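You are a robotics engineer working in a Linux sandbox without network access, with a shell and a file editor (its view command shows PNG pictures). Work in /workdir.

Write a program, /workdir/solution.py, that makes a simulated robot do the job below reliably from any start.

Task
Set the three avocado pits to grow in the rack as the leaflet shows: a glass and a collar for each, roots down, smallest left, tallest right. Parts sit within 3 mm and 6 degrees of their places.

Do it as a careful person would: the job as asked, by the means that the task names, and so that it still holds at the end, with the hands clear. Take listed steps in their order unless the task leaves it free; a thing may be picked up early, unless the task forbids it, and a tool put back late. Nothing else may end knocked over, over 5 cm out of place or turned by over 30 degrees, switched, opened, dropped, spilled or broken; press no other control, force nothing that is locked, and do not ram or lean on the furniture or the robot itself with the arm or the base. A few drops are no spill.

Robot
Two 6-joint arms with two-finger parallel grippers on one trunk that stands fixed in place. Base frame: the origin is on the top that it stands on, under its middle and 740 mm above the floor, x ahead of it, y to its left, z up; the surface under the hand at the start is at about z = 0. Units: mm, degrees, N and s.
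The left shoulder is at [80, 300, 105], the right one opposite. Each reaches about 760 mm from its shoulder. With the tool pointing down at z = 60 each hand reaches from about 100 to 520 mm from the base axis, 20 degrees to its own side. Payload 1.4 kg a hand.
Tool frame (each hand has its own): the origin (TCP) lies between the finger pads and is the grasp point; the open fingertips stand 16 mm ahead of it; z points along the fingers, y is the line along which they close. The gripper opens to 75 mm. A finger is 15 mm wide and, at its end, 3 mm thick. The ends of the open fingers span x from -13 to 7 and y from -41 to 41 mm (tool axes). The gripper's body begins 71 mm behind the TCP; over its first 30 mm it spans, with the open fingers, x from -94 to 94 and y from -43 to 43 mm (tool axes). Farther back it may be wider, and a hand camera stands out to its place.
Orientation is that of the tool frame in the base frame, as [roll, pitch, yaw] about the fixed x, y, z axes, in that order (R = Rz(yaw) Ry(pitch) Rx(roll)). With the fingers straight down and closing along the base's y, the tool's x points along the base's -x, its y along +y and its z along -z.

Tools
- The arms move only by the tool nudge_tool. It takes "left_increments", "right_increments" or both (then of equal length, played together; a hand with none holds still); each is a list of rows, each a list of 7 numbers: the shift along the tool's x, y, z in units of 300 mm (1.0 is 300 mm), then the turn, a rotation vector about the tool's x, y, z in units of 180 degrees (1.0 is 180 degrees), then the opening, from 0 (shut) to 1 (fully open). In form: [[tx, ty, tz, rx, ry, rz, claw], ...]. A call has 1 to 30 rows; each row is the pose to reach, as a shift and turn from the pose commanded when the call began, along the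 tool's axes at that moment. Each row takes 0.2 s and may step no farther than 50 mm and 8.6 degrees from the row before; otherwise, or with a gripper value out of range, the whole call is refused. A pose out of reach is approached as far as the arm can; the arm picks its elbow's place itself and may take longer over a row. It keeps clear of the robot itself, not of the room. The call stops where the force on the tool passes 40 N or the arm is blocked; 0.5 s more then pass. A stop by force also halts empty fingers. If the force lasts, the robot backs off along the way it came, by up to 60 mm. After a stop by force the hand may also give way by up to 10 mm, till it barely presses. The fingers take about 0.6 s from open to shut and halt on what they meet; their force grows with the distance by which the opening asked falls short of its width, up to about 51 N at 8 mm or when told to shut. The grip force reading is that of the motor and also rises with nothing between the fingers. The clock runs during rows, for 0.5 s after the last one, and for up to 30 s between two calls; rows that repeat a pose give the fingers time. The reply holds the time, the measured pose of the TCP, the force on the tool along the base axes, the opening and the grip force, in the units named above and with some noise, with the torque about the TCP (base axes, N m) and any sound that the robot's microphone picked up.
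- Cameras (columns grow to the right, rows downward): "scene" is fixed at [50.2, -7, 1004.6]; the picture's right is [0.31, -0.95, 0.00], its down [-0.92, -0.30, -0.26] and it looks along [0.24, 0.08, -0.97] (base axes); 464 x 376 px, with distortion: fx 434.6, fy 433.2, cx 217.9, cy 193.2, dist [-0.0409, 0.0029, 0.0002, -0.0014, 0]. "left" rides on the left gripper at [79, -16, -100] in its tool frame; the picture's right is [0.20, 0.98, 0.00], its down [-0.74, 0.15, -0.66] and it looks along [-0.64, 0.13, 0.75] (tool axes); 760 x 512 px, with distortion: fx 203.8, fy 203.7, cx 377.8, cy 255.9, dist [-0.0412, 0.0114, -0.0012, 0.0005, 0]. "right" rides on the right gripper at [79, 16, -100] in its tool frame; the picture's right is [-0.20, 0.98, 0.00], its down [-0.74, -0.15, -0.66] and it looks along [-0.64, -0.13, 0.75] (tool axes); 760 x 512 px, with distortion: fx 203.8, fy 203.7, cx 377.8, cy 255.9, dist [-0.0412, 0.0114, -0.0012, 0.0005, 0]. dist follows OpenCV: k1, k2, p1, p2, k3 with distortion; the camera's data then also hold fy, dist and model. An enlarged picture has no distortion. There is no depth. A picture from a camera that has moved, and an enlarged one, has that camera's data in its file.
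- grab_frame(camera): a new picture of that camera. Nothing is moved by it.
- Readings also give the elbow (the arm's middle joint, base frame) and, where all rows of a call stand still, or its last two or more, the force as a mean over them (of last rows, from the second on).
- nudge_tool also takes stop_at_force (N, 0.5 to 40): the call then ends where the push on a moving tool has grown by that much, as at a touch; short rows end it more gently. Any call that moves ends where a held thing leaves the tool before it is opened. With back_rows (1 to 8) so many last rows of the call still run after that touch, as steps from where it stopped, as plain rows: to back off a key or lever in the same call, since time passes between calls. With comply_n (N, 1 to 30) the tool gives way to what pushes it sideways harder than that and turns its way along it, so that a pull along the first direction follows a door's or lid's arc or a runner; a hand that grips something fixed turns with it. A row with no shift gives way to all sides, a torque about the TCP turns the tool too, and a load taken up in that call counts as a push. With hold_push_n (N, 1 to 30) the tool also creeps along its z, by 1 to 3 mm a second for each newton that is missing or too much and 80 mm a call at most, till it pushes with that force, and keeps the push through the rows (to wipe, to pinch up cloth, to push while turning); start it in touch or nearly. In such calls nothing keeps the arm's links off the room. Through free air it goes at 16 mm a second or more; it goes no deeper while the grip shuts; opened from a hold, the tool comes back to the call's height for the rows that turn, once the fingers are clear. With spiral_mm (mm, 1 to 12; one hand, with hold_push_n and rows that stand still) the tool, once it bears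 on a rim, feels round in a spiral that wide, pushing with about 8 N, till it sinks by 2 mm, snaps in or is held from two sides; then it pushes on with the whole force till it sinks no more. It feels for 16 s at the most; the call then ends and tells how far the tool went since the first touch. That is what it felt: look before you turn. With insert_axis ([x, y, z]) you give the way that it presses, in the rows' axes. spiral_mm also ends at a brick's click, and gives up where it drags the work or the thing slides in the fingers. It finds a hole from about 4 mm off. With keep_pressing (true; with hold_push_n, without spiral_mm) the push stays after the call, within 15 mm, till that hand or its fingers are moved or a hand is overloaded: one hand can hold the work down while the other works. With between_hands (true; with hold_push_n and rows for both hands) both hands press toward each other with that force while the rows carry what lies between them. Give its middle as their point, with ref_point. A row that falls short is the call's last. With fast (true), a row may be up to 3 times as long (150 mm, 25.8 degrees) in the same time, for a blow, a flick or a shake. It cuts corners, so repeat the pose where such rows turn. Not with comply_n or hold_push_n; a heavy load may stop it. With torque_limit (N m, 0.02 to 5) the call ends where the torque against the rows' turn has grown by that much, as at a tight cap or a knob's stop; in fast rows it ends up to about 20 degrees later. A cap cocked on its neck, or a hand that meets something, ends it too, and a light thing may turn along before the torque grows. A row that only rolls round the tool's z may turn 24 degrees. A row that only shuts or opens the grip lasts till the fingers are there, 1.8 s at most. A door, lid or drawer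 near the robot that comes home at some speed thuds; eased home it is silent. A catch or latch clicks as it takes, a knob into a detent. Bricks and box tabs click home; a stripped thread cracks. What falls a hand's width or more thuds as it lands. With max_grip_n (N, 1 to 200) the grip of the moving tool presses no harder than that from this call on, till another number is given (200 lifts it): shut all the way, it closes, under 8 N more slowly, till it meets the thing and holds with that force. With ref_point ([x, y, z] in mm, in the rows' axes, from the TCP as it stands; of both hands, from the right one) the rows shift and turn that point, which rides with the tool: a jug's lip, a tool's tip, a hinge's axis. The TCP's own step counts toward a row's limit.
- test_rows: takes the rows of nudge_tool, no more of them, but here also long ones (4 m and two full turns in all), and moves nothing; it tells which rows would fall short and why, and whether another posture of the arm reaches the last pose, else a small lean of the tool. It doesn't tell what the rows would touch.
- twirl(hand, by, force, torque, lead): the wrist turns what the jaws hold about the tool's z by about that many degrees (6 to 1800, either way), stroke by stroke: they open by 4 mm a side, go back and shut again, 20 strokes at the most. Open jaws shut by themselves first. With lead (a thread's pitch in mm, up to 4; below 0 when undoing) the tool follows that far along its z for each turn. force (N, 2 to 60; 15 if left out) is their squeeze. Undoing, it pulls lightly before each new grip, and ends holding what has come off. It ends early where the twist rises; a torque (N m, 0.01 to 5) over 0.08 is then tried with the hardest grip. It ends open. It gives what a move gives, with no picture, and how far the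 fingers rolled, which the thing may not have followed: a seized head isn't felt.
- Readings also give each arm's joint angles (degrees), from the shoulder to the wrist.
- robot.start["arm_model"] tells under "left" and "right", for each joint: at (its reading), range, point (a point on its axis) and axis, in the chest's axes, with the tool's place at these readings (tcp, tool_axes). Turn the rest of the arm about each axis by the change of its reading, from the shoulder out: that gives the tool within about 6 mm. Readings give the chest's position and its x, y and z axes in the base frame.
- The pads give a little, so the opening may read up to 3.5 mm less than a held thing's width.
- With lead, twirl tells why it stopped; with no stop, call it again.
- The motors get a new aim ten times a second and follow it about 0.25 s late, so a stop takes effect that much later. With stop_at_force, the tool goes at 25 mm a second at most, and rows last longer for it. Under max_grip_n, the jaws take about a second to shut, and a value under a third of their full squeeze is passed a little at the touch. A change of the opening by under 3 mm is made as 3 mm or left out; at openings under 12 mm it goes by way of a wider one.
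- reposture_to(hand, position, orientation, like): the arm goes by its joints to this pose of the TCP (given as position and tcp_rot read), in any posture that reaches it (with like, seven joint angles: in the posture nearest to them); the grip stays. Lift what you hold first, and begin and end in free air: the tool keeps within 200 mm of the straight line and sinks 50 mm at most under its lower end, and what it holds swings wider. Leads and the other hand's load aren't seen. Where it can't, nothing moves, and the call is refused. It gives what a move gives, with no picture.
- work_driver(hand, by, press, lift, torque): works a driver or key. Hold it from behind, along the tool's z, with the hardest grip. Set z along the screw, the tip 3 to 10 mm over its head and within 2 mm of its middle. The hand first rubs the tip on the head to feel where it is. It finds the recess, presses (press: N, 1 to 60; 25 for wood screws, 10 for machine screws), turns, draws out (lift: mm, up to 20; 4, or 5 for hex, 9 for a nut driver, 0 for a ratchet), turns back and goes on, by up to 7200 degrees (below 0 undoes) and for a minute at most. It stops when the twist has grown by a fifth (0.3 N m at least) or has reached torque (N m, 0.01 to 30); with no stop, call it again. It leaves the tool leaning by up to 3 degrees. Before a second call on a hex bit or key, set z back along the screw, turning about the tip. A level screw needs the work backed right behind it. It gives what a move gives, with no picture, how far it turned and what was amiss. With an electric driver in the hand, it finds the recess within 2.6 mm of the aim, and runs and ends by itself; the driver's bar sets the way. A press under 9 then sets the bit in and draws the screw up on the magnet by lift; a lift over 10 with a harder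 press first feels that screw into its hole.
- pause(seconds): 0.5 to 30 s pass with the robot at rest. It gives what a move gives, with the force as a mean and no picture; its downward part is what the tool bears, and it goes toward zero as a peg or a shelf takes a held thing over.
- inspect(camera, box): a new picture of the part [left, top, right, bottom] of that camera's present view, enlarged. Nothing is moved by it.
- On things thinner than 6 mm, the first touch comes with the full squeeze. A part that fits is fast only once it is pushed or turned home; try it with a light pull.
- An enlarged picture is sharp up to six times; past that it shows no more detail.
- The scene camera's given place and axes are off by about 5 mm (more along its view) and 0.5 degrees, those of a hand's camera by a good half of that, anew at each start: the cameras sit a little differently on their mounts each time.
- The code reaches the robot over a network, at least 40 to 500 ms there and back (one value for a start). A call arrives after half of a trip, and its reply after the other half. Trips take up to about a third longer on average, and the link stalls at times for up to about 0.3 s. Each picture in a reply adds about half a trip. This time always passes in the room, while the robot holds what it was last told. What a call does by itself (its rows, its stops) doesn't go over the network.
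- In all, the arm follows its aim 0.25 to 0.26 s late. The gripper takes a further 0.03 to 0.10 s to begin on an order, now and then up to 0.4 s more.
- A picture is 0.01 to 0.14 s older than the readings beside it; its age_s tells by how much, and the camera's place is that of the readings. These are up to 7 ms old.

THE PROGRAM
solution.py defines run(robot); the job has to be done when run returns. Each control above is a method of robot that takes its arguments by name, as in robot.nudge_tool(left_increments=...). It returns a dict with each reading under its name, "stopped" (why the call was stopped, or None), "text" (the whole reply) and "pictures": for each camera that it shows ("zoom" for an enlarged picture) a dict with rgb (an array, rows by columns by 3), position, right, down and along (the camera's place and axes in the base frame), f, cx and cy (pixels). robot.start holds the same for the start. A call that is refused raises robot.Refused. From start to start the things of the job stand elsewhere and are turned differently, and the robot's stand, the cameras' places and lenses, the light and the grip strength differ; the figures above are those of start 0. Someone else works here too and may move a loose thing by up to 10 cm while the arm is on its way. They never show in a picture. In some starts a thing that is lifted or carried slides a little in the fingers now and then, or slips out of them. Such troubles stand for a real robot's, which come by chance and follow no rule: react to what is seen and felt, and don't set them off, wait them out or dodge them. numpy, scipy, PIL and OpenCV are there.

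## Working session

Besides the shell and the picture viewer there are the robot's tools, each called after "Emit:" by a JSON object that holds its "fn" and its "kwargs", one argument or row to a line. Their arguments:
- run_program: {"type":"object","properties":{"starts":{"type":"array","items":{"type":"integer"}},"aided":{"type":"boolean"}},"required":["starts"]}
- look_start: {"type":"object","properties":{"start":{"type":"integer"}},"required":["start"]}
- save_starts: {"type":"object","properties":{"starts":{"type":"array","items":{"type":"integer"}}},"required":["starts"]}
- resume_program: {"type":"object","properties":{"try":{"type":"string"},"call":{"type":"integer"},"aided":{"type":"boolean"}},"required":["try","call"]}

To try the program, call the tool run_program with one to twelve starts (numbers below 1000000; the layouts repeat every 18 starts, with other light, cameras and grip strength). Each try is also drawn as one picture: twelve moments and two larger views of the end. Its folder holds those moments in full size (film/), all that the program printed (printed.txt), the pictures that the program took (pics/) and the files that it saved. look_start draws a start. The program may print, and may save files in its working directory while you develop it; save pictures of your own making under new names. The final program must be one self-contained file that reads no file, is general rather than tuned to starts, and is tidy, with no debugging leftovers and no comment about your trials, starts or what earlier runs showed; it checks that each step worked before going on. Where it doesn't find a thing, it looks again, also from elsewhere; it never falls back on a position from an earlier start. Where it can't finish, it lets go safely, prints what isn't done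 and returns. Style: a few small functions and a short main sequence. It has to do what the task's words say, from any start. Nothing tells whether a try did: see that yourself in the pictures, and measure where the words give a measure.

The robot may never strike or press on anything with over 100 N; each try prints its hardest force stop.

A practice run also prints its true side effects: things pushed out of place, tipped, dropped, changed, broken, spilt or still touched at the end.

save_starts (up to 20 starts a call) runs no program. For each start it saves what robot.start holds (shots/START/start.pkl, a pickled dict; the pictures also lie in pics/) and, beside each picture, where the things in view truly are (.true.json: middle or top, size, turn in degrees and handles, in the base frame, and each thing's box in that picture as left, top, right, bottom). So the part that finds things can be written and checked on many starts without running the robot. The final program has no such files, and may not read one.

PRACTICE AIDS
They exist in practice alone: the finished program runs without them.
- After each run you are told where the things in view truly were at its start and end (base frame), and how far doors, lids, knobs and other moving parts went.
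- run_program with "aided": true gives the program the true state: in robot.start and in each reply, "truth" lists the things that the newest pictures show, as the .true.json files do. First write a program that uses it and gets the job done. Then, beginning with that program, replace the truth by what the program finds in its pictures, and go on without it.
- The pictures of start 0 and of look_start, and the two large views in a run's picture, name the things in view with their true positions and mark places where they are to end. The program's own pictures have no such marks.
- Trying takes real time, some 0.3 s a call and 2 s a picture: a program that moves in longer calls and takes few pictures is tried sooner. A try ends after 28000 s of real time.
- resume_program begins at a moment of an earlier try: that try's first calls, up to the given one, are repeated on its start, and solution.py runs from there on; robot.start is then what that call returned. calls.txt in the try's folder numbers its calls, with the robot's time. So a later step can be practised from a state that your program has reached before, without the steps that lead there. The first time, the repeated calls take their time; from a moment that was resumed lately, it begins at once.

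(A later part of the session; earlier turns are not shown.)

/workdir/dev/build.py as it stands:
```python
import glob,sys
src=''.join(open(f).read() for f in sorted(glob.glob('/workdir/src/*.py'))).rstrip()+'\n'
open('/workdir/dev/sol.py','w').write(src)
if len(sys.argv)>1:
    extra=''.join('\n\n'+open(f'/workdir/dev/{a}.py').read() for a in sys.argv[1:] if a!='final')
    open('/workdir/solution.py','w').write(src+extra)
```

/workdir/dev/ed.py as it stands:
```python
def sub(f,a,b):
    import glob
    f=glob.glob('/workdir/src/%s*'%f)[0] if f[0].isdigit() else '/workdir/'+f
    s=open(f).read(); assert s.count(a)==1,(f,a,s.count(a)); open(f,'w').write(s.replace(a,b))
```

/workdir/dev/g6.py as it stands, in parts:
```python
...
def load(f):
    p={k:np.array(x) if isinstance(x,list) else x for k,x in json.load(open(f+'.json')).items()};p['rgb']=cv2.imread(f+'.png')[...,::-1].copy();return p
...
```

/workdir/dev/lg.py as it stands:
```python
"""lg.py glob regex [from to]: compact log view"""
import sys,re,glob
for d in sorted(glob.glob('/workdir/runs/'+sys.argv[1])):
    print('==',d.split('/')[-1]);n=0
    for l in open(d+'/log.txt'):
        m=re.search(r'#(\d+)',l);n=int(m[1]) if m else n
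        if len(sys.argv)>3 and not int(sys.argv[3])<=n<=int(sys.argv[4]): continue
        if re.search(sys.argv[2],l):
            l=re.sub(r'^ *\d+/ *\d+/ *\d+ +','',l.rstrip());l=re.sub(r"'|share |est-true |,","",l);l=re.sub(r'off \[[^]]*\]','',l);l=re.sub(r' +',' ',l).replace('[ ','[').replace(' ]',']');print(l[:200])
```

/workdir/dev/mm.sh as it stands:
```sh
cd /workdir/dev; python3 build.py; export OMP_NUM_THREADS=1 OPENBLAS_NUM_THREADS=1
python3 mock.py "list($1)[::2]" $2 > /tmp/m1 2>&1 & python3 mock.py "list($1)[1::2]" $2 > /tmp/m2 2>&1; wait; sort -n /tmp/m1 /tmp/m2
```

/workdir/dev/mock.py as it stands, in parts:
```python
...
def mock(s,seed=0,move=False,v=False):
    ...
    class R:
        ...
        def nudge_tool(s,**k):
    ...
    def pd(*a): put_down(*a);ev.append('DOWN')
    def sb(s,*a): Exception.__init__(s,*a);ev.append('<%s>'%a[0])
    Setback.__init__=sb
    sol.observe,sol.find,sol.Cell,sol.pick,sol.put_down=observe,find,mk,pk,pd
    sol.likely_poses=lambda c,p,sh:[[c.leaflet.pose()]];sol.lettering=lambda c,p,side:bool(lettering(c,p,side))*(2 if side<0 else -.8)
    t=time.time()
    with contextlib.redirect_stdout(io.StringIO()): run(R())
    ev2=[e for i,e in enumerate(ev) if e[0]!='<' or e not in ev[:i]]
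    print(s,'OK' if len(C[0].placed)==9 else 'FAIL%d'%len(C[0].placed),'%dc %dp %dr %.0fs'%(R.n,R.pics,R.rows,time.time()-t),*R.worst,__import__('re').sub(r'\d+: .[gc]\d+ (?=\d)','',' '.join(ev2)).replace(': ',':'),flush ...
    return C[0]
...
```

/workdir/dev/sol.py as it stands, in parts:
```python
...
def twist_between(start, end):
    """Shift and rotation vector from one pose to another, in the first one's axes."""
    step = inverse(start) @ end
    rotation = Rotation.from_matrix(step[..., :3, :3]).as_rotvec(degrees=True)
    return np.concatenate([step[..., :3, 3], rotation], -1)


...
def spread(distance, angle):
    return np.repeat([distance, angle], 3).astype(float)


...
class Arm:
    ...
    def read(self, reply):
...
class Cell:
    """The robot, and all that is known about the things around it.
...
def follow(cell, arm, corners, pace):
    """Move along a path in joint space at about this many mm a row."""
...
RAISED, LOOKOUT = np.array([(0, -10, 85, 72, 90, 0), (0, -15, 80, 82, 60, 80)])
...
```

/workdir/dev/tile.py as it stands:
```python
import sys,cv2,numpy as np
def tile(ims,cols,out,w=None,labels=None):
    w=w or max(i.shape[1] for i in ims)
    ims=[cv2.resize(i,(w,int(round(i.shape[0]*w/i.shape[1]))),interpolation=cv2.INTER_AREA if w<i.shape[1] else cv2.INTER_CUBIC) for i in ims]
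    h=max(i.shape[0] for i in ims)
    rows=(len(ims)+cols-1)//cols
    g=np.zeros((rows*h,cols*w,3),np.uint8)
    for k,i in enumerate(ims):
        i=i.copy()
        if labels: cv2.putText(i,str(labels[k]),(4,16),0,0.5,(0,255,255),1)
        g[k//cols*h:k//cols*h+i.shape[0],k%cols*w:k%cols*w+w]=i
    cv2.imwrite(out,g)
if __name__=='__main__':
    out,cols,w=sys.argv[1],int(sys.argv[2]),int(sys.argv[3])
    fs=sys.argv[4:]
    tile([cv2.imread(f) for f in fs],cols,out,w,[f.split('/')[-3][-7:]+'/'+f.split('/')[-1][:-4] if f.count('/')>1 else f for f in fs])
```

View /workdir/view/a.png

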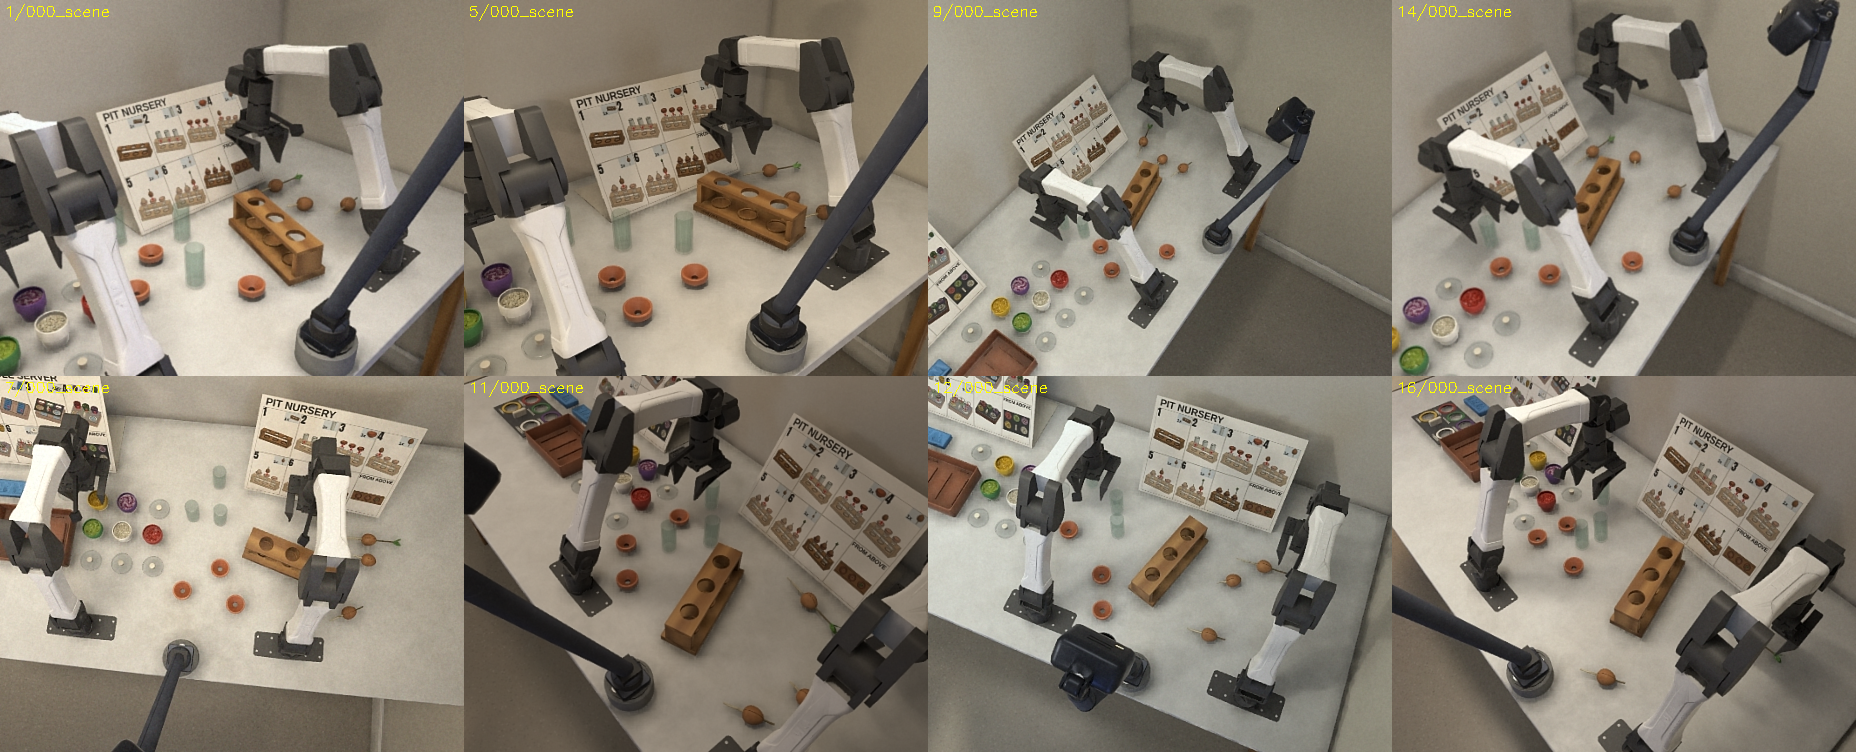

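```bash
cd /workdir/dev && python3 - <<'E'
from ed import sub
sub('dev/mock.py',"    print(s,'OK'","    if 'q' not in sys.argv or len(C[0].placed)<9 or R.worst[0]<-2 or any(e[0] in '<' or 'LIM' in e for e in ev): print(s+18*seed,'OK'")
E
sed -i 's/ \$2 / $2 $3 /g' mm.sh; bash mm.sh 'range(18)' q; echo ---; python3 mock.py '[5,7]'
```

```text
0 FAIL0 7c 17p 112r 9s 65 empty_hand 0 10:Lg40 <no free path for the right arm> <no free path for the left arm> 10:Lg40
1 FAIL0 9c 17p 131r 9s 46 empty_hand 0 8:Rg40 <no free path for the left arm> <no free path for the right arm> 12:Rg40
2 FAIL0 8c 19p 102r 10s 35 go_and_face 0 9:Lg40 <no free path for the right arm> <no free path for the left arm> 11:Lg40
3 FAIL0 6c 17p 90r 10s 43 go_and_face 0 9:Lg40 <no free path for the right arm> <no free path for the left arm> 9:Lg40
4 FAIL0 7c 17p 94r 9s 84 empty_hand 0 10:Lg40 <no free path for the right arm> <no free path for the left arm> 10:Lg40
5 FAIL0 7c 17p 117r 9s 41 go_and_face 0 8:Rg40 <no free path for the left arm> <no free path for the right arm> 12:Rg40
6 FAIL0 6c 17p 88r 9s 54 go_and_face 0 9:Rg40 <no free path for the left arm> <no free path for the right arm> 13:Lg50
7 FAIL0 7c 17p 94r 9s 44 go_and_face 0 8:Rg40 <no free path for the left arm> <no free path for the right arm> 12:Rg40
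8 FAIL0 6c 17p 111r 9s 40 go_and_face 0 9:Lg40 <no free path for the right arm> <no free path for the left arm> 10:Lg40
9 FAIL0 6c 17p 74r 10s 56 go_and_face 0 8:Lg40 <no free path for the right arm> <no free path for the left arm> 8:Lg40
10 FAIL0 9c 17p 97r 10s 42 empty_hand 0 8:Lg40 <no free path for the right arm> <no free path for the left arm> 8:Lg40
11 FAIL0 8c 16p 101r 9s 47 empty_hand 0 8:Lg40 <no free path for the right arm> <no free path for the left arm> 9:Lg40
12 FAIL0 9c 17p 108r 10s 44 empty_hand 0 9:Lg40 <no free path for the right arm> <no free path for the left arm> 10:Lg30
13 FAIL0 8c 17p 89r 10s 37 empty_hand 0 9:Lg40 <no free path for the right arm> <no free path for the left arm> 11:Lg40
14 FAIL0 8c 17p 83r 10s 27 go_and_face 0 9:Lg40 <no free path for the right arm> <no free path for the left arm> 9:Lg40
15 FAIL0 8c 16p 101r 10s 46 go_and_face 0 10:Rg40 <no free path for the left arm> <no free path for the right arm> 11:Lg40
16 FAIL0 10c 17p 106r 10s 46 empty_hand 0 9:Lg40 <no free path for the right arm> <no free path for the left arm> 10:Lg40
17 FAIL0 7c 17p 91r 10s 28 go_and_face 0 9:Lg40 <no free path for the right arm> <no free path for the left arm> 9:Lg40
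---
5 FAIL0 7c 17p 117r 10s 41 go_and_face 0 8:Rg40 <no free path for the left arm> <no free path for the right arm> 12:Rg40
7 FAIL0 7c 17p 94r 9s 44 go_and_face 0 8:Rg40 <no free path for the left arm> <no free path for the right arm> 12:Rg40
```

```bash
cd /workdir/dev && bash mm.sh 'range(18,50)' q move; python3 build.py hooks
```

```text
18 FAIL0 8c 17p 113r 9s 47 empty_hand 0 10:Lg40 <no free path for the right arm> <no free path for the left arm> 10:Lg40
19 FAIL0 9c 17p 131r 9s 46 empty_hand 0 9:Rg40 <no free path for the left arm> <no free path for the right arm> 13:Rg40
20 FAIL0 8c 19p 102r 10s 35 go_and_face 0 9:Lg40 <no free path for the right arm> <no free path for the left arm> 10:Lg40
21 FAIL0 6c 17p 90r 10s 43 go_and_face 0 9:Rg40 <no free path for the left arm> <no free path for the right arm> 10:Lg40
22 FAIL0 8c 17p 99r 10s 47 empty_hand 0 9:Lg40 <no free path for the right arm> <no free path for the left arm> 10:Lg40
23 FAIL0 7c 17p 117r 10s 41 go_and_face 0 8:Rg40 <no free path for the left arm> <no free path for the right arm> 12:Rg40
24 FAIL0 6c 17p 88r 10s 54 go_and_face 0 9:Rg40 <no free path for the left arm> <no free path for the right arm> 14:Rg40
25 FAIL0 7c 17p 94r 10s 44 go_and_face 0 8:Rg40 <no free path for the left arm> <no free path for the right arm> 12:Rg40
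26 FAIL0 8c 17p 103r 10s 37 empty_hand 0 9:Lg40 <no free path for the right arm> <no free path for the left arm> 9:Lg40
27 FAIL0 10c 17p 108r 10s 36 empty_hand 0 8:Lg40 <no free path for the right arm> <no free path for the left arm> 9:Lg40
28 FAIL0 10c 17p 102r 9s 42 empty_hand 0 9:Lg30 <no free path for the right arm> <no free path for the left arm> 11:Lg40
29 FAIL0 7c 16p 111r 9s 45 empty_hand 0 9:Lg40 <no free path for the right arm> <no free path for the left arm> 9:Lg40
30 FAIL0 8c 17p 103r 9s 34 go_and_face 0 9:Lg40 <no free path for the right arm> <no free path for the left arm> 9:Lg40
31 FAIL0 7c 17p 81r 10s 63 empty_hand 0 9:Lg40 <no free path for the right arm> <no free path for the left arm> 11:Lg40
32 FAIL0 7c 17p 77r 9s 27 go_and_face 0 8:Lg40 <no free path for the right arm> <no free path for the left arm> 8:Lg40
33 FAIL0 9c 16p 110r 10s 47 empty_hand 0 10:Lg40 <no free path for the right arm> <no free path for the left arm> 10:Lg40
34 FAIL0 10c 17p 107r 10s 45 empty_hand 0 9:Lg40 <no free path for the right arm> <no free path for the left arm> 9:Lg40
35 FAIL0 7c 17p 91r 10s 28 go_and_face 0 9:Lg40 <no free path for the right arm> <no free path for the left arm> 9:Lg40
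36 FAIL0 7c 17p 112r 10s 65 empty_hand 0 10:Lg40 <no free path for the right arm> <no free path for the left arm> 11:Lg40
37 FAIL0 9c 17p 131r 10s 46 empty_hand 0 8:Rg40 <no free path for the left arm> <no free path for the right arm> 12:Rg40
38 FAIL0 8c 19p 99r 11s 38 go_and_face 0 9:Lg40 <no free path for the right arm> <no free path for the left arm> 11:Rg40
39 FAIL0 6c 17p 90r 10s 43 go_and_face 0 9:Lg40 <no free path for the right arm> <no free path for the left arm> 9:Lg40
40 FAIL0 8c 17p 93r 10s 41 empty_hand 0 10:Lg40 <no free path for the right arm> <no free path for the left arm> 10:Lg40
41 FAIL0 7c 17p 117r 10s 41 go_and_face 0 8:Rg40 <no free path for the left arm> <no free path for the right arm> 12:Rg40
42 FAIL0 6c 17p 73r 10s 47 empty_hand 0 9:Rg40 <no free path for the left arm> <no free path for the right arm> 13:Lg50
43 FAIL0 7c 17p 94r 10s 44 go_and_face 0 8:Rg40 <no free path for the left arm> <no free path for the right arm> 12:Rg40
44 FAIL0 8c 17p 103r 10s 40 go_and_face 0 9:Lg40 <no free path for the right arm> <no free path for the left arm> 9:Lg40
45 FAIL0 6c 17p 74r 10s 56 go_and_face 0 9:Lg40 <no free path for the right arm> <no free path for the left arm> 9:Lg40
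46 FAIL0 9c 17p 97r 10s 42 empty_hand 0 8:Lg40 <no free path for the right arm> <no free path for the left arm> 8:Lg40
47 FAIL0 8c 16p 107r 10s 38 empty_hand 0 8:Lg40 <no free path for the right arm> <no free path for the left arm> 9:Lg40
48 FAIL0 9c 17p 109r 10s 44 empty_hand 0 8:Lg40 <no free path for the right arm> <no free path for the left arm> 9:Lg40
49 FAIL0 9c 17p 105r 11s 44 empty_hand 0 9:Lg40 <no free path for the right arm> <no free path for the left arm> 11:Lg30
```

```bash
cd /workdir/dev && python3 - <<'E'
from ed import sub
sub('50','PARKED = np.array([0, -35, 62, 78, 90, 0])','PARKED = np.array([0, -20, 58, 66, 90, 0])')
E
bash mm.sh '[5,7]' | tee /tmp/o; grep -q FAIL /tmp/o || bash mm.sh 'range(18)' q | head
```

```text
5 OK 159c 148p 1408r 19s 1 let_go 6 24:Rs75 42:Rb90 DOWN 22:Rb67 40:Rl105 DOWN 21:Ll75
7 OK 170c 161p 1469r 24s 0 let_go 8 47:Rs90 DOWN 22:Rs75 41:Rb90 DOWN 22:Rb75 43:Rl90 DOWN 23:Rl67
```

```bash
cd /workdir/dev && bash mm.sh 'range(18,50)' q move | head -8; python3 build.py hooks
```

```text
(no output)
```

Emit:
{"fn": "run_program", "kwargs": {
  "starts": [17,1,5,3],
  "aided": true
}}

```text
start 17: the program ran to its end; ended at 359 s after 206 calls; force stops 0; side effects: none; picture: runs/012_start17/film.png
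truly, at the start (base frame, mm): sprouting rack middle [287.0, -28.0, 41.0], turned -86.0 degrees; tall glass middle [398.0, 63.0, 45.0], turned -11.0 degrees; pit collar middle [140.0, 36.0, 12.0], turned -158.0 degrees; tall glass middle [327.0, 206.0, 45.0], turned 164.0 degrees; pit collar middle [163.0, 178.0, 12.0], turned -65.0 degrees; tall glass middle [418.0, 251.0, 45.0], turned -157.0 degrees; pit collar middle [298.0, 286.0, 12.0], turned -102.0 degrees; split avocado pit middle [249.0, -216.0, 17.0], turned -8.0 degrees; budding avocado pit middle [158.0, -217.0, 17.0], turned -8.0 degrees; leafy avocado pit middle [357.0, -270.0, 17.0], turned 41.0 degrees; cup lid middle [382.0, 370.0, 11.0], turned -90.0 degrees; red cup middle [292.0, 374.0, 23.0], turned -90.0 degrees; purple cup middle [382.0, 463.0, 23.0], turned -90.0 degrees; white cup middle [292.0, 463.0, 23.0], turned -90.0 degrees; cup lid middle [202.0, 366.0, 11.0], turned -90.0 degrees; yellow cup middle [382.0, 552.0, 23.0], turned -90.0 degrees
truly, at the end (base frame, mm): sprouting rack middle [286.0, 37.0, 41.0], turned -85.0 degrees; tall glass middle [406.0, 121.0, 45.0], turned 18.0 degrees; pit collar middle [140.0, 36.0, 12.0], turned -158.0 degrees; tall glass middle [419.0, 227.0, 45.0], turned 179.0 degrees; pit collar middle [298.0, 286.0, 12.0], turned -102.0 degrees; split avocado pit middle [249.0, -216.0, 17.0], turned -8.0 degrees; budding avocado pit middle [158.0, -217.0, 17.0], turned -8.0 degrees; leafy avocado pit middle [357.0, -270.0, 17.0], turned 41.0 degrees
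Setback: the rack's labels aren't to be seen.
Setback: the rack's labels aren't to be seen.
Setback: the glass and the rack don't show as expected.
Setback: the glass and the rack don't show as expected.
Setback: the glass and the rack don't show as expected.
Setback: the glass and the rack don't show as expected.
Setback: the glass and the rack don't show as expected.
Not in place: glass, glass, glass, collar, collar, collar, split pit, budding pit, leafy pit

start 1: the program ran to its end; ended at 823 s after 549 calls; force stops 0; side effects: none; picture: runs/012_start1/film.png
truly, at the start (base frame, mm): sprouting rack middle [266.0, -173.0, 41.0], turned 164.0 degrees; tall glass middle [292.0, 34.0, 45.0], turned -26.0 degrees; pit collar middle [195.0, -28.0, 12.0], turned -8.0 degrees; tall glass middle [434.0, -49.0, 45.0], turned 59.0 degrees; pit collar middle [339.0, 144.0, 12.0], turned -95.0 degrees; tall glass middle [524.0, 66.0, 45.0], turned -102.0 degrees; pit collar middle [419.0, 50.0, 12.0], turned 16.0 degrees; split avocado pit middle [328.0, -347.0, 17.0], turned -13.0 degrees; budding avocado pit middle [244.0, -427.0, 17.0], turned 21.0 degrees; leafy avocado pit middle [436.0, -388.0, 17.0], turned 41.0 degrees; purple cup middle [432.0, 313.0, 23.0], turned -90.0 degrees; white cup middle [342.0, 313.0, 23.0], turned -90.0 degrees; red cup middle [342.0, 224.0, 23.0], turned -90.0 degrees; cup lid middle [432.0, 220.0, 11.0], turned -90.0 degrees; yellow cup middle [432.0, 402.0, 23.0], turned -90.0 degrees; green cup middle [342.0, 402.0, 23.0], turned -90.0 degrees
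truly, at the end (base frame, mm): sprouting rack middle [266.0, -173.0, 41.0], turned 164.0 degrees; tall glass middle [266.0, -173.0, 65.0], turned -70.0 degrees; pit collar middle [191.0, -151.0, 113.0], turned -126.0 degrees; tall glass middle [341.0, -195.0, 65.0], turned 51.0 degrees; pit collar middle [267.0, -173.0, 113.0], turned -151.0 degrees; tall glass middle [190.0, -151.0, 65.0], turned -138.0 degrees; pit collar middle [341.0, -195.0, 113.0], turned -12.0 degrees; split avocado pit middle [341.0, -195.0, 120.0], turned 44.0 degrees; budding avocado pit middle [267.0, -173.0, 123.0], turned -121.0 degrees; leafy avocado pit middle [436.0, -388.0, 17.0], turned 41.0 degrees; white cup middle [342.0, 313.0, 23.0], turned -90.0 degrees
Setback: the budding pit doesn't sit in its place.
Setback: the budding pit isn't in the fingers.
Setback: no budding pit is to be seen.
Setback: no budding pit is to be seen.
Setback: no grip takes the budding pit to its place.
Setback: no grip takes the budding pit to its place.
Setback: no grip takes the budding pit to its place.
Not in place: budding pit, leafy pit

start 5: the program ran to its end; ended at 179 s after 100 calls; force stops 0; side effects: none; picture: runs/012_start5/film.png
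truly, at the start (base frame, mm): sprouting rack middle [307.0, -237.0, 41.0], turned -168.0 degrees; tall glass middle [314.0, -51.0, 45.0], turned -118.0 degrees; pit collar middle [221.0, -5.0, 12.0], turned -83.0 degrees; tall glass middle [404.0, 48.0, 45.0], turned -123.0 degrees; pit collar middle [209.0, 138.0, 12.0], turned 8.0 degrees; tall glass middle [491.0, 144.0, 45.0], turned 121.0 degrees; pit collar middle [315.0, 128.0, 12.0], turned 166.0 degrees; split avocado pit middle [297.0, -369.0, 17.0], turned 9.0 degrees; budding avocado pit middle [208.0, -387.0, 17.0], turned 0.0 degrees; leafy avocado pit middle [430.0, -456.0, 17.0], turned 29.0 degrees; purple cup middle [432.0, 313.0, 23.0], turned -90.0 degrees; white cup middle [342.0, 313.0, 23.0], turned -90.0 degrees; red cup middle [342.0, 224.0, 23.0], turned -90.0 degrees; cup lid middle [432.0, 220.0, 11.0], turned -90.0 degrees; yellow cup middle [432.0, 402.0, 23.0], turned -90.0 degrees; green cup middle [342.0, 402.0, 23.0], turned -90.0 degrees
truly, at the end (base frame, mm): sprouting rack middle [307.0, -237.0, 41.0], turned -168.0 degrees; tall glass middle [384.0, -222.0, 65.0], turned -168.0 degrees; pit collar middle [221.0, -5.0, 12.0], turned -83.0 degrees; tall glass middle [307.0, -237.0, 65.0], turned -162.0 degrees; pit collar middle [209.0, 138.0, 12.0], turned 8.0 degrees; tall glass middle [491.0, 144.0, 45.0], turned 121.0 degrees; split avocado pit middle [297.0, -369.0, 17.0], turned 9.0 degrees; budding avocado pit middle [208.0, -387.0, 17.0], turned 0.0 degrees; leafy avocado pit middle [430.0, -456.0, 17.0], turned 29.0 degrees; white cup middle [342.0, 313.0, 23.0], turned -90.0 degrees
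Setback: no grip takes the glass to its place.
Setback: no grip takes the glass to its place.
Setback: no grip takes the glass to its place.
Setback: no grip takes the glass to its place.
Setback: no grip takes the glass to its place.
Setback: no grip takes the glass to its place.
Setback: no grip takes the glass to its place.
Not in place: glass, collar, collar, collar, split pit, budding pit, leafy pit

start 3: the program ran to its end; ended at 493 s after 349 calls; force stops 0; side effects: none; picture: runs/012_start3/film.png
truly, at the start (base frame, mm): sprouting rack middle [281.0, -113.0, 41.0], turned -149.0 degrees; tall glass middle [313.0, 103.0, 45.0], turned 25.0 degrees; pit collar middle [123.0, 45.0, 12.0], turned -176.0 degrees; tall glass middle [445.0, 63.0, 45.0], turned -103.0 degrees; pit collar middle [131.0, 157.0, 12.0], turned -80.0 degrees; tall glass middle [381.0, 34.0, 45.0], turned 8.0 degrees; pit collar middle [456.0, 161.0, 12.0], turned -150.0 degrees; split avocado pit middle [360.0, -332.0, 17.0], turned -2.0 degrees; budding avocado pit middle [255.0, -323.0, 17.0], turned 49.0 degrees; leafy avocado pit middle [455.0, -327.0, 17.0], turned 50.0 degrees; red cup middle [342.0, 274.0, 23.0], turned -90.0 degrees; cup lid middle [432.0, 270.0, 11.0], turned -90.0 degrees; purple cup middle [432.0, 363.0, 23.0], turned -90.0 degrees; white cup middle [342.0, 363.0, 23.0], turned -90.0 degrees; yellow cup middle [432.0, 452.0, 23.0], turned -90.0 degrees; cup lid middle [252.0, 266.0, 11.0], turned -90.0 degrees
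truly, at the end (base frame, mm): sprouting rack middle [281.0, -113.0, 41.0], turned -149.0 degrees; tall glass middle [349.0, -73.0, 65.0], turned 26.0 degrees; pit collar middle [281.0, -113.0, 113.0], turned 105.0 degrees; tall glass middle [281.0, -112.0, 65.0], turned -73.0 degrees; pit collar middle [214.0, -152.0, 113.0], turned -148.0 degrees; tall glass middle [214.0, -153.0, 65.0], turned 18.0 degrees; pit collar middle [348.0, -74.0, 113.0], turned 116.0 degrees; split avocado pit middle [349.0, -76.0, 120.0], turned 58.0 degrees; budding avocado pit middle [255.0, -323.0, 17.0], turned 49.0 degrees; leafy avocado pit middle [455.0, -327.0, 17.0], turned 50.0 degrees
Setback: the split pit doesn't sit in its place.
Setback: the split pit isn't in the fingers.
Setback: no grip takes the split pit to its place.
Setback: no grip takes the split pit to its place.
Setback: no grip takes the split pit to its place.
Setback: no grip takes the split pit to its place.
Setback: no grip takes the split pit to its place.
Not in place: split pit, budding pit, leafy pit
```

```bash
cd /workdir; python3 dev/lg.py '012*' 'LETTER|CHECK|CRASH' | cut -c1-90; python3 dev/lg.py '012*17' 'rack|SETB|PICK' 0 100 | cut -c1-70
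```

```text
== 012_start1
LETTER #34 1 -1.19
LETTER #37 -1 5.37
CHECK #72 glass [-1. 0.3 0.] [5. -4.8 -0.2] tilt 0.2/0
CHECK #107 glass [-0.9 0.2 0.] [4.2 -5.6 -0.] tilt 0.4/0
CHECK #145 glass [-0.2 1.5 -0.3] [4.5 -6.5 -0.] tilt 0.5/0
CHECK #176 collar [0. -0.1 0.1] [4.5 -4.1 -0.3] tilt 1.4/0
CHECK #219 collar [-0. 0.2 0.5] [5.2 -4.9 0.5] tilt 0.7/0
CHECK #255 collar [-0.1 0.5 0.4] [4.3 -5.8 0.8] tilt 0.9/0
CHECK #291 split pit [0.5 -0.6 -0.6] [4. -3.5 -0.6] tilt 1.4/1
CHECK #370 budding pit [0.9 0.5 -0.4] [4. -5.7 -0.2] tilt 7.8/8
== 012_start17
LETTER #44 -1 -0.15
LETTER #75 1 1.41
LETTER #77 -1 -1.07
== 012_start3
LETTER #41 1 5.08
LETTER #43 -1 -1.21
CHECK #79 glass [-0.2 0.2 -0.1] [3.9 1. 0.3] tilt 0.8/0
CHECK #114 glass [-0.9 1.1 -0.3] [4.6 1. -0.3] tilt 1.3/0
CHECK #148 glass [0.5 0.5 0.1] [3.4 1.7 -0.3] tilt 0.5/0
CHECK #190 collar [-0.3 0. -0.1] [4.7 0.4 0.] tilt 1.6/0
CHECK #224 collar [-0.4 0.1 0.3] [4.2 1.6 0.1] tilt 0.6/0
CHECK #259 collar [-0.4 -0.2 0.4] [3.7 1. -0.1] tilt 0.4/0
CHECK #320 split pit [-0.6 -0.6 0.1] [2.5 1.4 0.5] tilt 8.5/9
== 012_start5
LETTER #33 1 3.91
LETTER #35 -1 -0.80
CHECK #64 glass [-0.9 0.2 0.2] [-2.1 -0.3 -0.2] tilt 0.2/0
CHECK #95 glass [-0.7 0.1 -0.1] [-1.7 -0.7 -0.2] tilt 0.4/0
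== 012_start17
#1 l find_rack 21 at [309.2 180.2 349.2] err [0.3 0.9 0.1] F [-0.1 0.4
#2 r find_rack 21 at [309.7 -179.8 349.] err [0.8 -0.5 -0.1] F [0.3 0.
#6 l rack [0.95] n 282 [3.7 6. 0.] tilt 0.4/0
IDENT #6 rack [290. -18.] 2 ok
#7 l rack [0.96] n 284 [3.7 5.9 0.] tilt 0.4/0
#9 r rack [1.00] n 314 [2.5 5.3 0.] tilt 0.3/0
#11 s rack [0.99] n 355 [1.9 5.4 0.] tilt 0.3/0
#15 l rack [1.00] n 95 [-1.9 4.9 0.] tilt 0.4/0
#17 r rack [0.93] n 27 [-2.1 4. 0.] tilt 0.4/0
#19 s rack [0.98] n 355 [-2. 3.9 0.] tilt 0.4/0
#34 l rack [0.97] n 277 [-1.9 4. 0.2] tilt 0.3/0
#36 r rack [1.00] n 177 [-2.1 3.8 0.2] tilt 0.3/0
#38 s rack [0.99] n 355 [-2.1 3.8 0.2] tilt 0.3/0
#42 r rack [0.57 0.58 0.54] n 292 [-2. -62.3 0.2] tilt 0.2/0
#44 r rack [0.66 0.66 0.56] n 299 [1.3 -68.6 0.2] tilt 0.6/0
#46 r rack [0.47 0.47 0.47] n 289 [1.3 -68.6 0.2] tilt 0.6/0
#48 r rack [0.46 0.46 0.46] n 180 [1.3 -68.6 0.2] tilt 0.6/0
#50 r rack [0.55 0.55 0.55] n 406 [1.3 -68.6 0.2] tilt 0.6/0
#52 r rack [0.52 0.52 0.53] n 265 [1.3 -68.6 0.2] tilt 0.6/0
SETBACK #52 the racks labels arent to be seen
#57 r rack [0.54 0.54 0.55] n 376 [1.3 -68.6 0.2] tilt 0.6/0
#59 l rack [0.45 0.46 0.46] n 228 [1.3 -68.6 0.2] tilt 0.6/0
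#60 r rack [0.55 0.55 0.55] n 376 [1.3 -68.6 0.2] tilt 0.6/0
#62 r rack [0.61 0.59 0.60] n 277 [1.3 -68.6 0.2] tilt 0.6/0
#64 r rack [0.57 0.57 0.57] n 354 [1.3 -68.6 0.2] tilt 0.6/0
#66 r rack [0.52 0.53 0.54] n 284 [1.3 -68.6 0.2] tilt 0.6/0
SETBACK #66 the racks labels arent to be seen
#71 r rack [0.60 0.60 0.60] n 424 [1.3 -68.6 0.2] tilt 0.6/0
#73 r rack [0.49 0.49 0.44] n 182 [1.3 -68.6 0.2] tilt 0.6/0
#75 r rack [0.66 0.66 0.66] n 320 [1.6 -69.4 0.2] tilt 0.6/0
#77 r rack [0.71 0.71 0.70] n 216 [1.5 -70. 0.2] tilt 0.6/0
STEP 0 rack [288.2 -31.7] -84.9
PICK left glass lean 40 [396.1 67.7 -0.]
#93 l rack [0.59 0.58 0.58] n 273 [1.4 -70. 0.2] tilt 0.6/0
#94 r rack [0.61 0.61 0.62] n 273 [1.4 -70. 0.2] tilt 0.6/0
#95 s rack [0.51 0.50 0.51] n 344 [2.2 -71.8 0.2] tilt 0.6/0
SETBACK #95 the glass and the rack dont show as expected
```

```bash
cd /workdir && python3 dev/lg.py '012*t3' '^(?!.*rack)' 274 304 | cut -c1-120; python3 dev/lg.py '012*t1' '^(?!.*rack)' 342 358 | cut -c1-120; grep -h "rack share" runs/012_start{1,3,5}/log.txt runs/010*/log.txt | python3 -c "
import sys,re,numpy as np
v=[(max(map(float,re.findall(r\"'([\d.]+)'\",l))),int(re.search(r' n (\d+)',l)[1])) for l in sys.stdin];v=[x for x in v if x[1]];print(len(v),sorted(v)[:25],np.median([x[0] for x in v]))"
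```

```text
== 012_start3
#274 r travel 16 at [348.7 -79.4 205.] err [-0.3 0.1 1.9] F [-0.2 -0.3 1.4] gap 35.6
#275 l travel 15 at [220.9 23.3 241.] err [-1.1 2.4 -3.7] F [-0.1 0.9 -1.1] gap 68.2
#276 l split pit6 [0.96] n 53 [2.4 0.3 0.4] tilt 0.7/1
#277 r split pit6 [0.87] n 84 [2.5 0. 0.4] tilt 0.8/1
#278 s split pit6 [1.00] n 58 [2.4 0.7 0.1] tilt 1.0/1
#279 r glide 3 at [349.8 -79.5 180.4] err [1. 0.9 0.4] F [0.8 -0.1 0.3] gap 35.6
#280 r glide 2 at [348.3 -80.2 178.6] err [-0.5 0. -1.3] F [1.2 0.5 -0.3] gap 35.6
#281 r glide 2 at [348.6 -79.5 180.2] err [-0.2 0.8 0.3] F [0.4 -0.1 -1.1] gap 35.6
#282 r glide 2 at [349.1 -81.3 179.7] err [0.3 -1. -0.3] F [1.1 1.5 -0.4] gap 35.6
#283 r glide 2 at [348.2 -80.7 179.2] err [-0.6 -0.5 -0.8] F [0.9 -0.1 0.] gap 35.6
#284 r glide 2 at [348. -80. 179.7] err [-0.8 0.2 -0.3] F [-0.7 -1.2 -0.8] gap 35.6
#285 r glide 2 at [349.4 -79.9 179.6] err [0.6 0.3 -0.4] F [-1.6 -0.4 -1.1] gap 35.6
#286 r glide 2 at [349.3 -80.1 180.9] err [0.5 0.1 0.9] F [-0.1 0.8 -0.8] gap 35.6
#287 l split pit6 [0.93] n 64 [2.5 0.9 0.2] tilt 0.8/1
#288 r split pit6 [0.84] n 83 [2.6 0.9 0.2] tilt 0.8/1
#289 s split pit6 [1.00] n 47 [2.4 0.8 0.2] tilt 0.9/1
#290 r glide 2 at [348.4 -79.5 176.4] err [-0.3 1. 0.5] F [-0.4 -0.6 0.] gap 35.6
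#291 r glide 2 at [349. -81.2 174.8] err [0.3 -0.7 -1.1] F [0.7 -0.2 0.] gap 35.6
#292 r glide 2 at [348.7 -79.9 175.8] err [-0. 0.5 -0.1] F [-0.3 0.1 -1.6] gap 35.6
#293 r put_in 9 at [348.5 -82. 141.9] err [-0.1 -1.3 1.] F [-0.2 0.9 0.8] gap 35.6 {stop_at_force: 18}
#294 l split pit6 [0.94] n 67 [3.2 1.3 -0.3] tilt 0.6/1
#295 r split pit6 [0.73 0.73 0.93] n 42 [4.4 3.7 -2.5] tilt 6.8/1
#296 s split pit6 [0.00] n 0 [4.4 3.7 -2.5] tilt 6.8/1
#297 r glide 3 at [347.6 -84.6 138.5] err [1. 0.8 -0.3] F [-0.2 -0.4 0.5] gap 35.6
#298 r glide 2 at [345.7 -85.2 138.3] err [-0.8 -0.1 -0.4] F [0.4 1.2 -1.8] gap 35.5
#299 r glide 2 at [345.7 -84.5 139.2] err [-0.8 0.4 0.5] F [0. 0.2 0.3] gap 35.5
#300 r glide 2 at [347.2 -85.3 138.9] err [0.7 -0.3 0.2] F [-2. -0.5 0.6] gap 35.5
#301 r glide 2 at [346.3 -84.5 139.8] err [-0.2 0.5 1.1] F [0.1 0. 0.5] gap 35.5
#302 r glide 2 at [346.8 -85.6 137.8] err [0.3 -0.6 -0.9] F [0. -0.4 -0.5] gap 35.5
#303 r glide 2 at [345.8 -84.3 138.5] err [-0.7 0.7 -0.2] F [-0.4 -0.1 0.6] gap 35.5
#304 r glide 2 at [347.1 -84.7 138.] err [0.6 0.3 -0.8] F [-0.7 -0.7 0.3] gap 35.5
== 012_start1
#342 l glide 2 at [271.1 -171.9 197.8] err [0.7 -0.6 2.9] F [-2. 1.6 -1.] gap 34.6
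#343 l glide 2 at [270.7 -171.7 196.] err [0.3 -0.5 1.1] F [-0.9 0.4 0.1] gap 34.6
#344 l glide 2 at [270.2 -171.1 193.2] err [-0.2 0. -1.8] F [0. 1.3 -0.9] gap 34.6
#345 l glide 2 at [270.9 -171.2 195.] err [0.5 0.1 -0.] F [0.1 1.3 -1.1] gap 34.6
#346 l put_in 13 at [271. -171. 143.9] err [0.4 0.1 -0.2] F [-0.3 -0.4 1.2] gap 34.6 {stop_at_force: 18}
#347 l budding pit7 [0.98] n 65 [4.7 -5.4 0.2] tilt 0.5/0
#348 r budding pit7 [0.98] n 75 [4.9 -5.7 0.4] tilt 0.2/0
#349 s budding pit7 [0.00] n 0 [4.9 -5.7 0.4] tilt 0.2/0
#350 l glide 2 at [269.4 -171.6 141.3] err [-1. -0.6 0.5] F [-0.2 -0.1 0.3] gap 34.6
#351 l glide 2 at [270.3 -170.7 139.5] err [-0.1 0.2 -1.3] F [0.4 -0.7 -0.1] gap 34.6
#352 l glide 2 at [270.9 -170. 139.9] err [0.5 1. -0.9] F [1.1 -0.9 -0.7] gap 34.6
#353 l glide 2 at [271.2 -171.4 143.1] err [0.8 -0.3 2.3] F [-1.5 0.5 -0.9] gap 34.6
#354 l glide 2 at [270.1 -171.3 141.] err [-0.3 -0.4 0.2] F [0.6 0.4 0.5] gap 34.6
#355 l glide 2 at [269.6 -170.8 138.2] err [-0.7 0.2 -0.6] F [-0.9 -0.2 1.] gap 34.6
#356 l glide 2 at [270.4 -170.7 137.8] err [-0. 0.3 -1.] F [-0.1 0.1 0.5] gap 34.6
#357 l glide 2 at [270.2 -170.9 138.2] err [-0.2 0.1 -0.6] F [0.5 0.6 -0.1] gap 34.6
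#358 l let_go 5 at [269.7 -170.9 138.3] err [-0.5 0. 0.1] F [-0.6 -1. 0.2] gap 49.7
349 [(0.64, 49), (0.68, 153), (0.68, 375), (0.69, 409), (0.7, 426), (0.7, 434), (0.71, 393), (0.72, 440), (0.73, 296), (0.73, 305), (0.74, 242), (0.74, 309), (0.76, 253), (0.76, 260), (0.76, 314), (0.76, 427), (0.77, 88), (0.77, 324), (0.78, 200), (0.78, 202), (0.78, 264), (0.78, 268), (0.78, 406), (0.78, 427), (0.78, 427)] 0.92
```

```bash
cd /workdir && cat > dev/x1.py <<'E'
def run(robot):
    import pickle
    cell = Cell(robot); arm = cell.arms[1]; out = []
    rng = np.random.default_rng(1)
    def go(tag, rows, **k):
        rows = np.c_[np.array(rows, float) / spread(300, 180), np.ones(len(rows))].tolist()
        r = robot.nudge_tool(right_increments=rows, **k); arm.read(r)
        out.append((tag, np.array(rows[-1][:6]) * spread(300, 180), arm.reading, r['time_s'], arm.force, r['right_joint angles']))
    for q in ([10, 5, 105, 0, 100, 10], [30, 20, 70, 30, 60, -20]):
        follow(cell, arm, np.array([arm.joints, RAISED, q]), 30)
        for i in range(8): go('hold', [[0] * 6] * 2)
        for ax in (0, 1, 2):
            for d in [.4] * 6 + [-.4] * 6: go('step%d' % ax, [np.eye(6)[ax] * d] * 2)
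        for i in range(14):
            d = np.r_[rng.normal(0, 1, 3), 0, 0, 0]
            go('rand', [d] * 2); go('wait', [[0] * 6] * 4)
    pickle.dump(out, open('x.pkl', 'wb'))
E
python3 dev/build.py x1
```

```text
(no output)
```

Emit:
{"fn": "run_program", "kwargs": {
  "starts": [17,1],
  "aided": true
}}

```text
start 17: the program ran to its end; ended at 161 s after 146 calls; force stops 0; side effects: none; picture: runs/013_start17/film.png
truly, at the start (base frame, mm): sprouting rack middle [287.0, -28.0, 41.0], turned -86.0 degrees; tall glass middle [398.0, 63.0, 45.0], turned -11.0 degrees; pit collar middle [140.0, 36.0, 12.0], turned -158.0 degrees; tall glass middle [327.0, 206.0, 45.0], turned 164.0 degrees; pit collar middle [163.0, 178.0, 12.0], turned -65.0 degrees; tall glass middle [418.0, 251.0, 45.0], turned -157.0 degrees; pit collar middle [298.0, 286.0, 12.0], turned -102.0 degrees; split avocado pit middle [249.0, -216.0, 17.0], turned -8.0 degrees; budding avocado pit middle [158.0, -217.0, 17.0], turned -8.0 degrees; leafy avocado pit middle [357.0, -270.0, 17.0], turned 41.0 degrees; cup lid middle [382.0, 370.0, 11.0], turned -90.0 degrees; red cup middle [292.0, 374.0, 23.0], turned -90.0 degrees; purple cup middle [382.0, 463.0, 23.0], turned -90.0 degrees; white cup middle [292.0, 463.0, 23.0], turned -90.0 degrees; cup lid middle [202.0, 366.0, 11.0], turned -90.0 degrees; yellow cup middle [382.0, 552.0, 23.0], turned -90.0 degrees
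truly, at the end (base frame, mm): sprouting rack middle [287.0, -28.0, 41.0], turned -86.0 degrees; tall glass middle [398.0, 63.0, 45.0], turned -11.0 degrees; pit collar middle [140.0, 36.0, 12.0], turned -158.0 degrees; tall glass middle [327.0, 206.0, 45.0], turned 164.0 degrees; pit collar middle [163.0, 178.0, 12.0], turned -65.0 degrees; tall glass middle [418.0, 251.0, 45.0], turned -157.0 degrees; pit collar middle [298.0, 286.0, 12.0], turned -102.0 degrees; split avocado pit middle [249.0, -216.0, 17.0], turned -8.0 degrees; budding avocado pit middle [158.0, -217.0, 17.0], turned -8.0 degrees; leafy avocado pit middle [357.0, -270.0, 17.0], turned 41.0 degrees; cup lid middle [382.0, 370.0, 11.0], turned -90.0 degrees; red cup middle [292.0, 374.0, 23.0], turned -90.0 degrees; purple cup middle [382.0, 463.0, 23.0], turned -90.0 degrees; pit nursery leaflet middle [575.0, -21.0, 133.0], turned -85.0 degrees; white cup middle [292.0, 463.0, 23.0], turned -90.0 degrees; cup lid middle [202.0, 366.0, 11.0], turned -90.0 degrees

start 1: the program ran to its end; ended at 160 s after 146 calls; force stops 0; side effects: none; picture: runs/013_start1/film.png
truly, at the start (base frame, mm): sprouting rack middle [266.0, -173.0, 41.0], turned 164.0 degrees; tall glass middle [292.0, 34.0, 45.0], turned -26.0 degrees; pit collar middle [195.0, -28.0, 12.0], turned -8.0 degrees; tall glass middle [434.0, -49.0, 45.0], turned 59.0 degrees; pit collar middle [339.0, 144.0, 12.0], turned -95.0 degrees; tall glass middle [524.0, 66.0, 45.0], turned -102.0 degrees; pit collar middle [419.0, 50.0, 12.0], turned 16.0 degrees; split avocado pit middle [328.0, -347.0, 17.0], turned -13.0 degrees; budding avocado pit middle [244.0, -427.0, 17.0], turned 21.0 degrees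; leafy avocado pit middle [436.0, -388.0, 17.0], turned 41.0 degrees; purple cup middle [432.0, 313.0, 23.0], turned -90.0 degrees; white cup middle [342.0, 313.0, 23.0], turned -90.0 degrees; red cup middle [342.0, 224.0, 23.0], turned -90.0 degrees; cup lid middle [432.0, 220.0, 11.0], turned -90.0 degrees; yellow cup middle [432.0, 402.0, 23.0], turned -90.0 degrees; green cup middle [342.0, 402.0, 23.0], turned -90.0 degrees
truly, at the end (base frame, mm): sprouting rack middle [266.0, -173.0, 41.0], turned 164.0 degrees; tall glass middle [292.0, 34.0, 45.0], turned -26.0 degrees; pit collar middle [195.0, -28.0, 12.0], turned -8.0 degrees; tall glass middle [434.0, -49.0, 45.0], turned 59.0 degrees; pit collar middle [339.0, 144.0, 12.0], turned -95.0 degrees; tall glass middle [524.0, 66.0, 45.0], turned -102.0 degrees; pit collar middle [419.0, 50.0, 12.0], turned 16.0 degrees; split avocado pit middle [328.0, -347.0, 17.0], turned -13.0 degrees; budding avocado pit middle [244.0, -427.0, 17.0], turned 21.0 degrees; leafy avocado pit middle [436.0, -388.0, 17.0], turned 41.0 degrees; purple cup middle [432.0, 313.0, 23.0], turned -90.0 degrees; white cup middle [342.0, 313.0, 23.0], turned -90.0 degrees; red cup middle [342.0, 224.0, 23.0], turned -90.0 degrees; cup lid middle [432.0, 220.0, 11.0], turned -90.0 degrees; yellow cup middle [432.0, 402.0, 23.0], turned -90.0 degrees; green cup middle [342.0, 402.0, 23.0], turned -90.0 degrees
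```

```bash
cd /workdir/dev && cat > x1a.py <<'E'
from rp import *
ims=[]
for d in sorted(glob.glob('/workdir/runs/%s*'%sys.argv[1])):
    o=pickle.load(open(d+'/x.pkl','rb'));h=len(o)//2
    for part in (o[:h],o[h:]):
        cmd=np.cumsum([p[1][:3] for p in part],0);rd=np.array([twist_between(part[7][2],p[2])[:3] for p in part])
        im=np.full((480,900,3),255,np.uint8)
        for a in range(3):
            for v,c in ((cmd,(0,0,0)),(rd,(0,0,255))):
                pts=np.c_[10+12*np.arange(h),80+160*a-20*(v[:,a]-cmd[:,a].mean())].astype(np.int32);cv2.polylines(im,[pts],False,c,1)
                for p in pts: cv2.circle(im,tuple(p),2,c,-1)
        ims.append(im);print(d[-8:],(rd-cmd)[8:].std(0))
tile(ims,2,'/workdir/view/a.png',w=900,labels=['']*len(ims))
E
rm -f ../view/a.png; python3 x1a.py 013
```

```text
3_start1 [0.64 0.65 0.77]
3_start1 [0.89 0.65 0.52]
_start17 [0.8  0.46 0.55]
_start17 [1.09 0.48 0.58]
```

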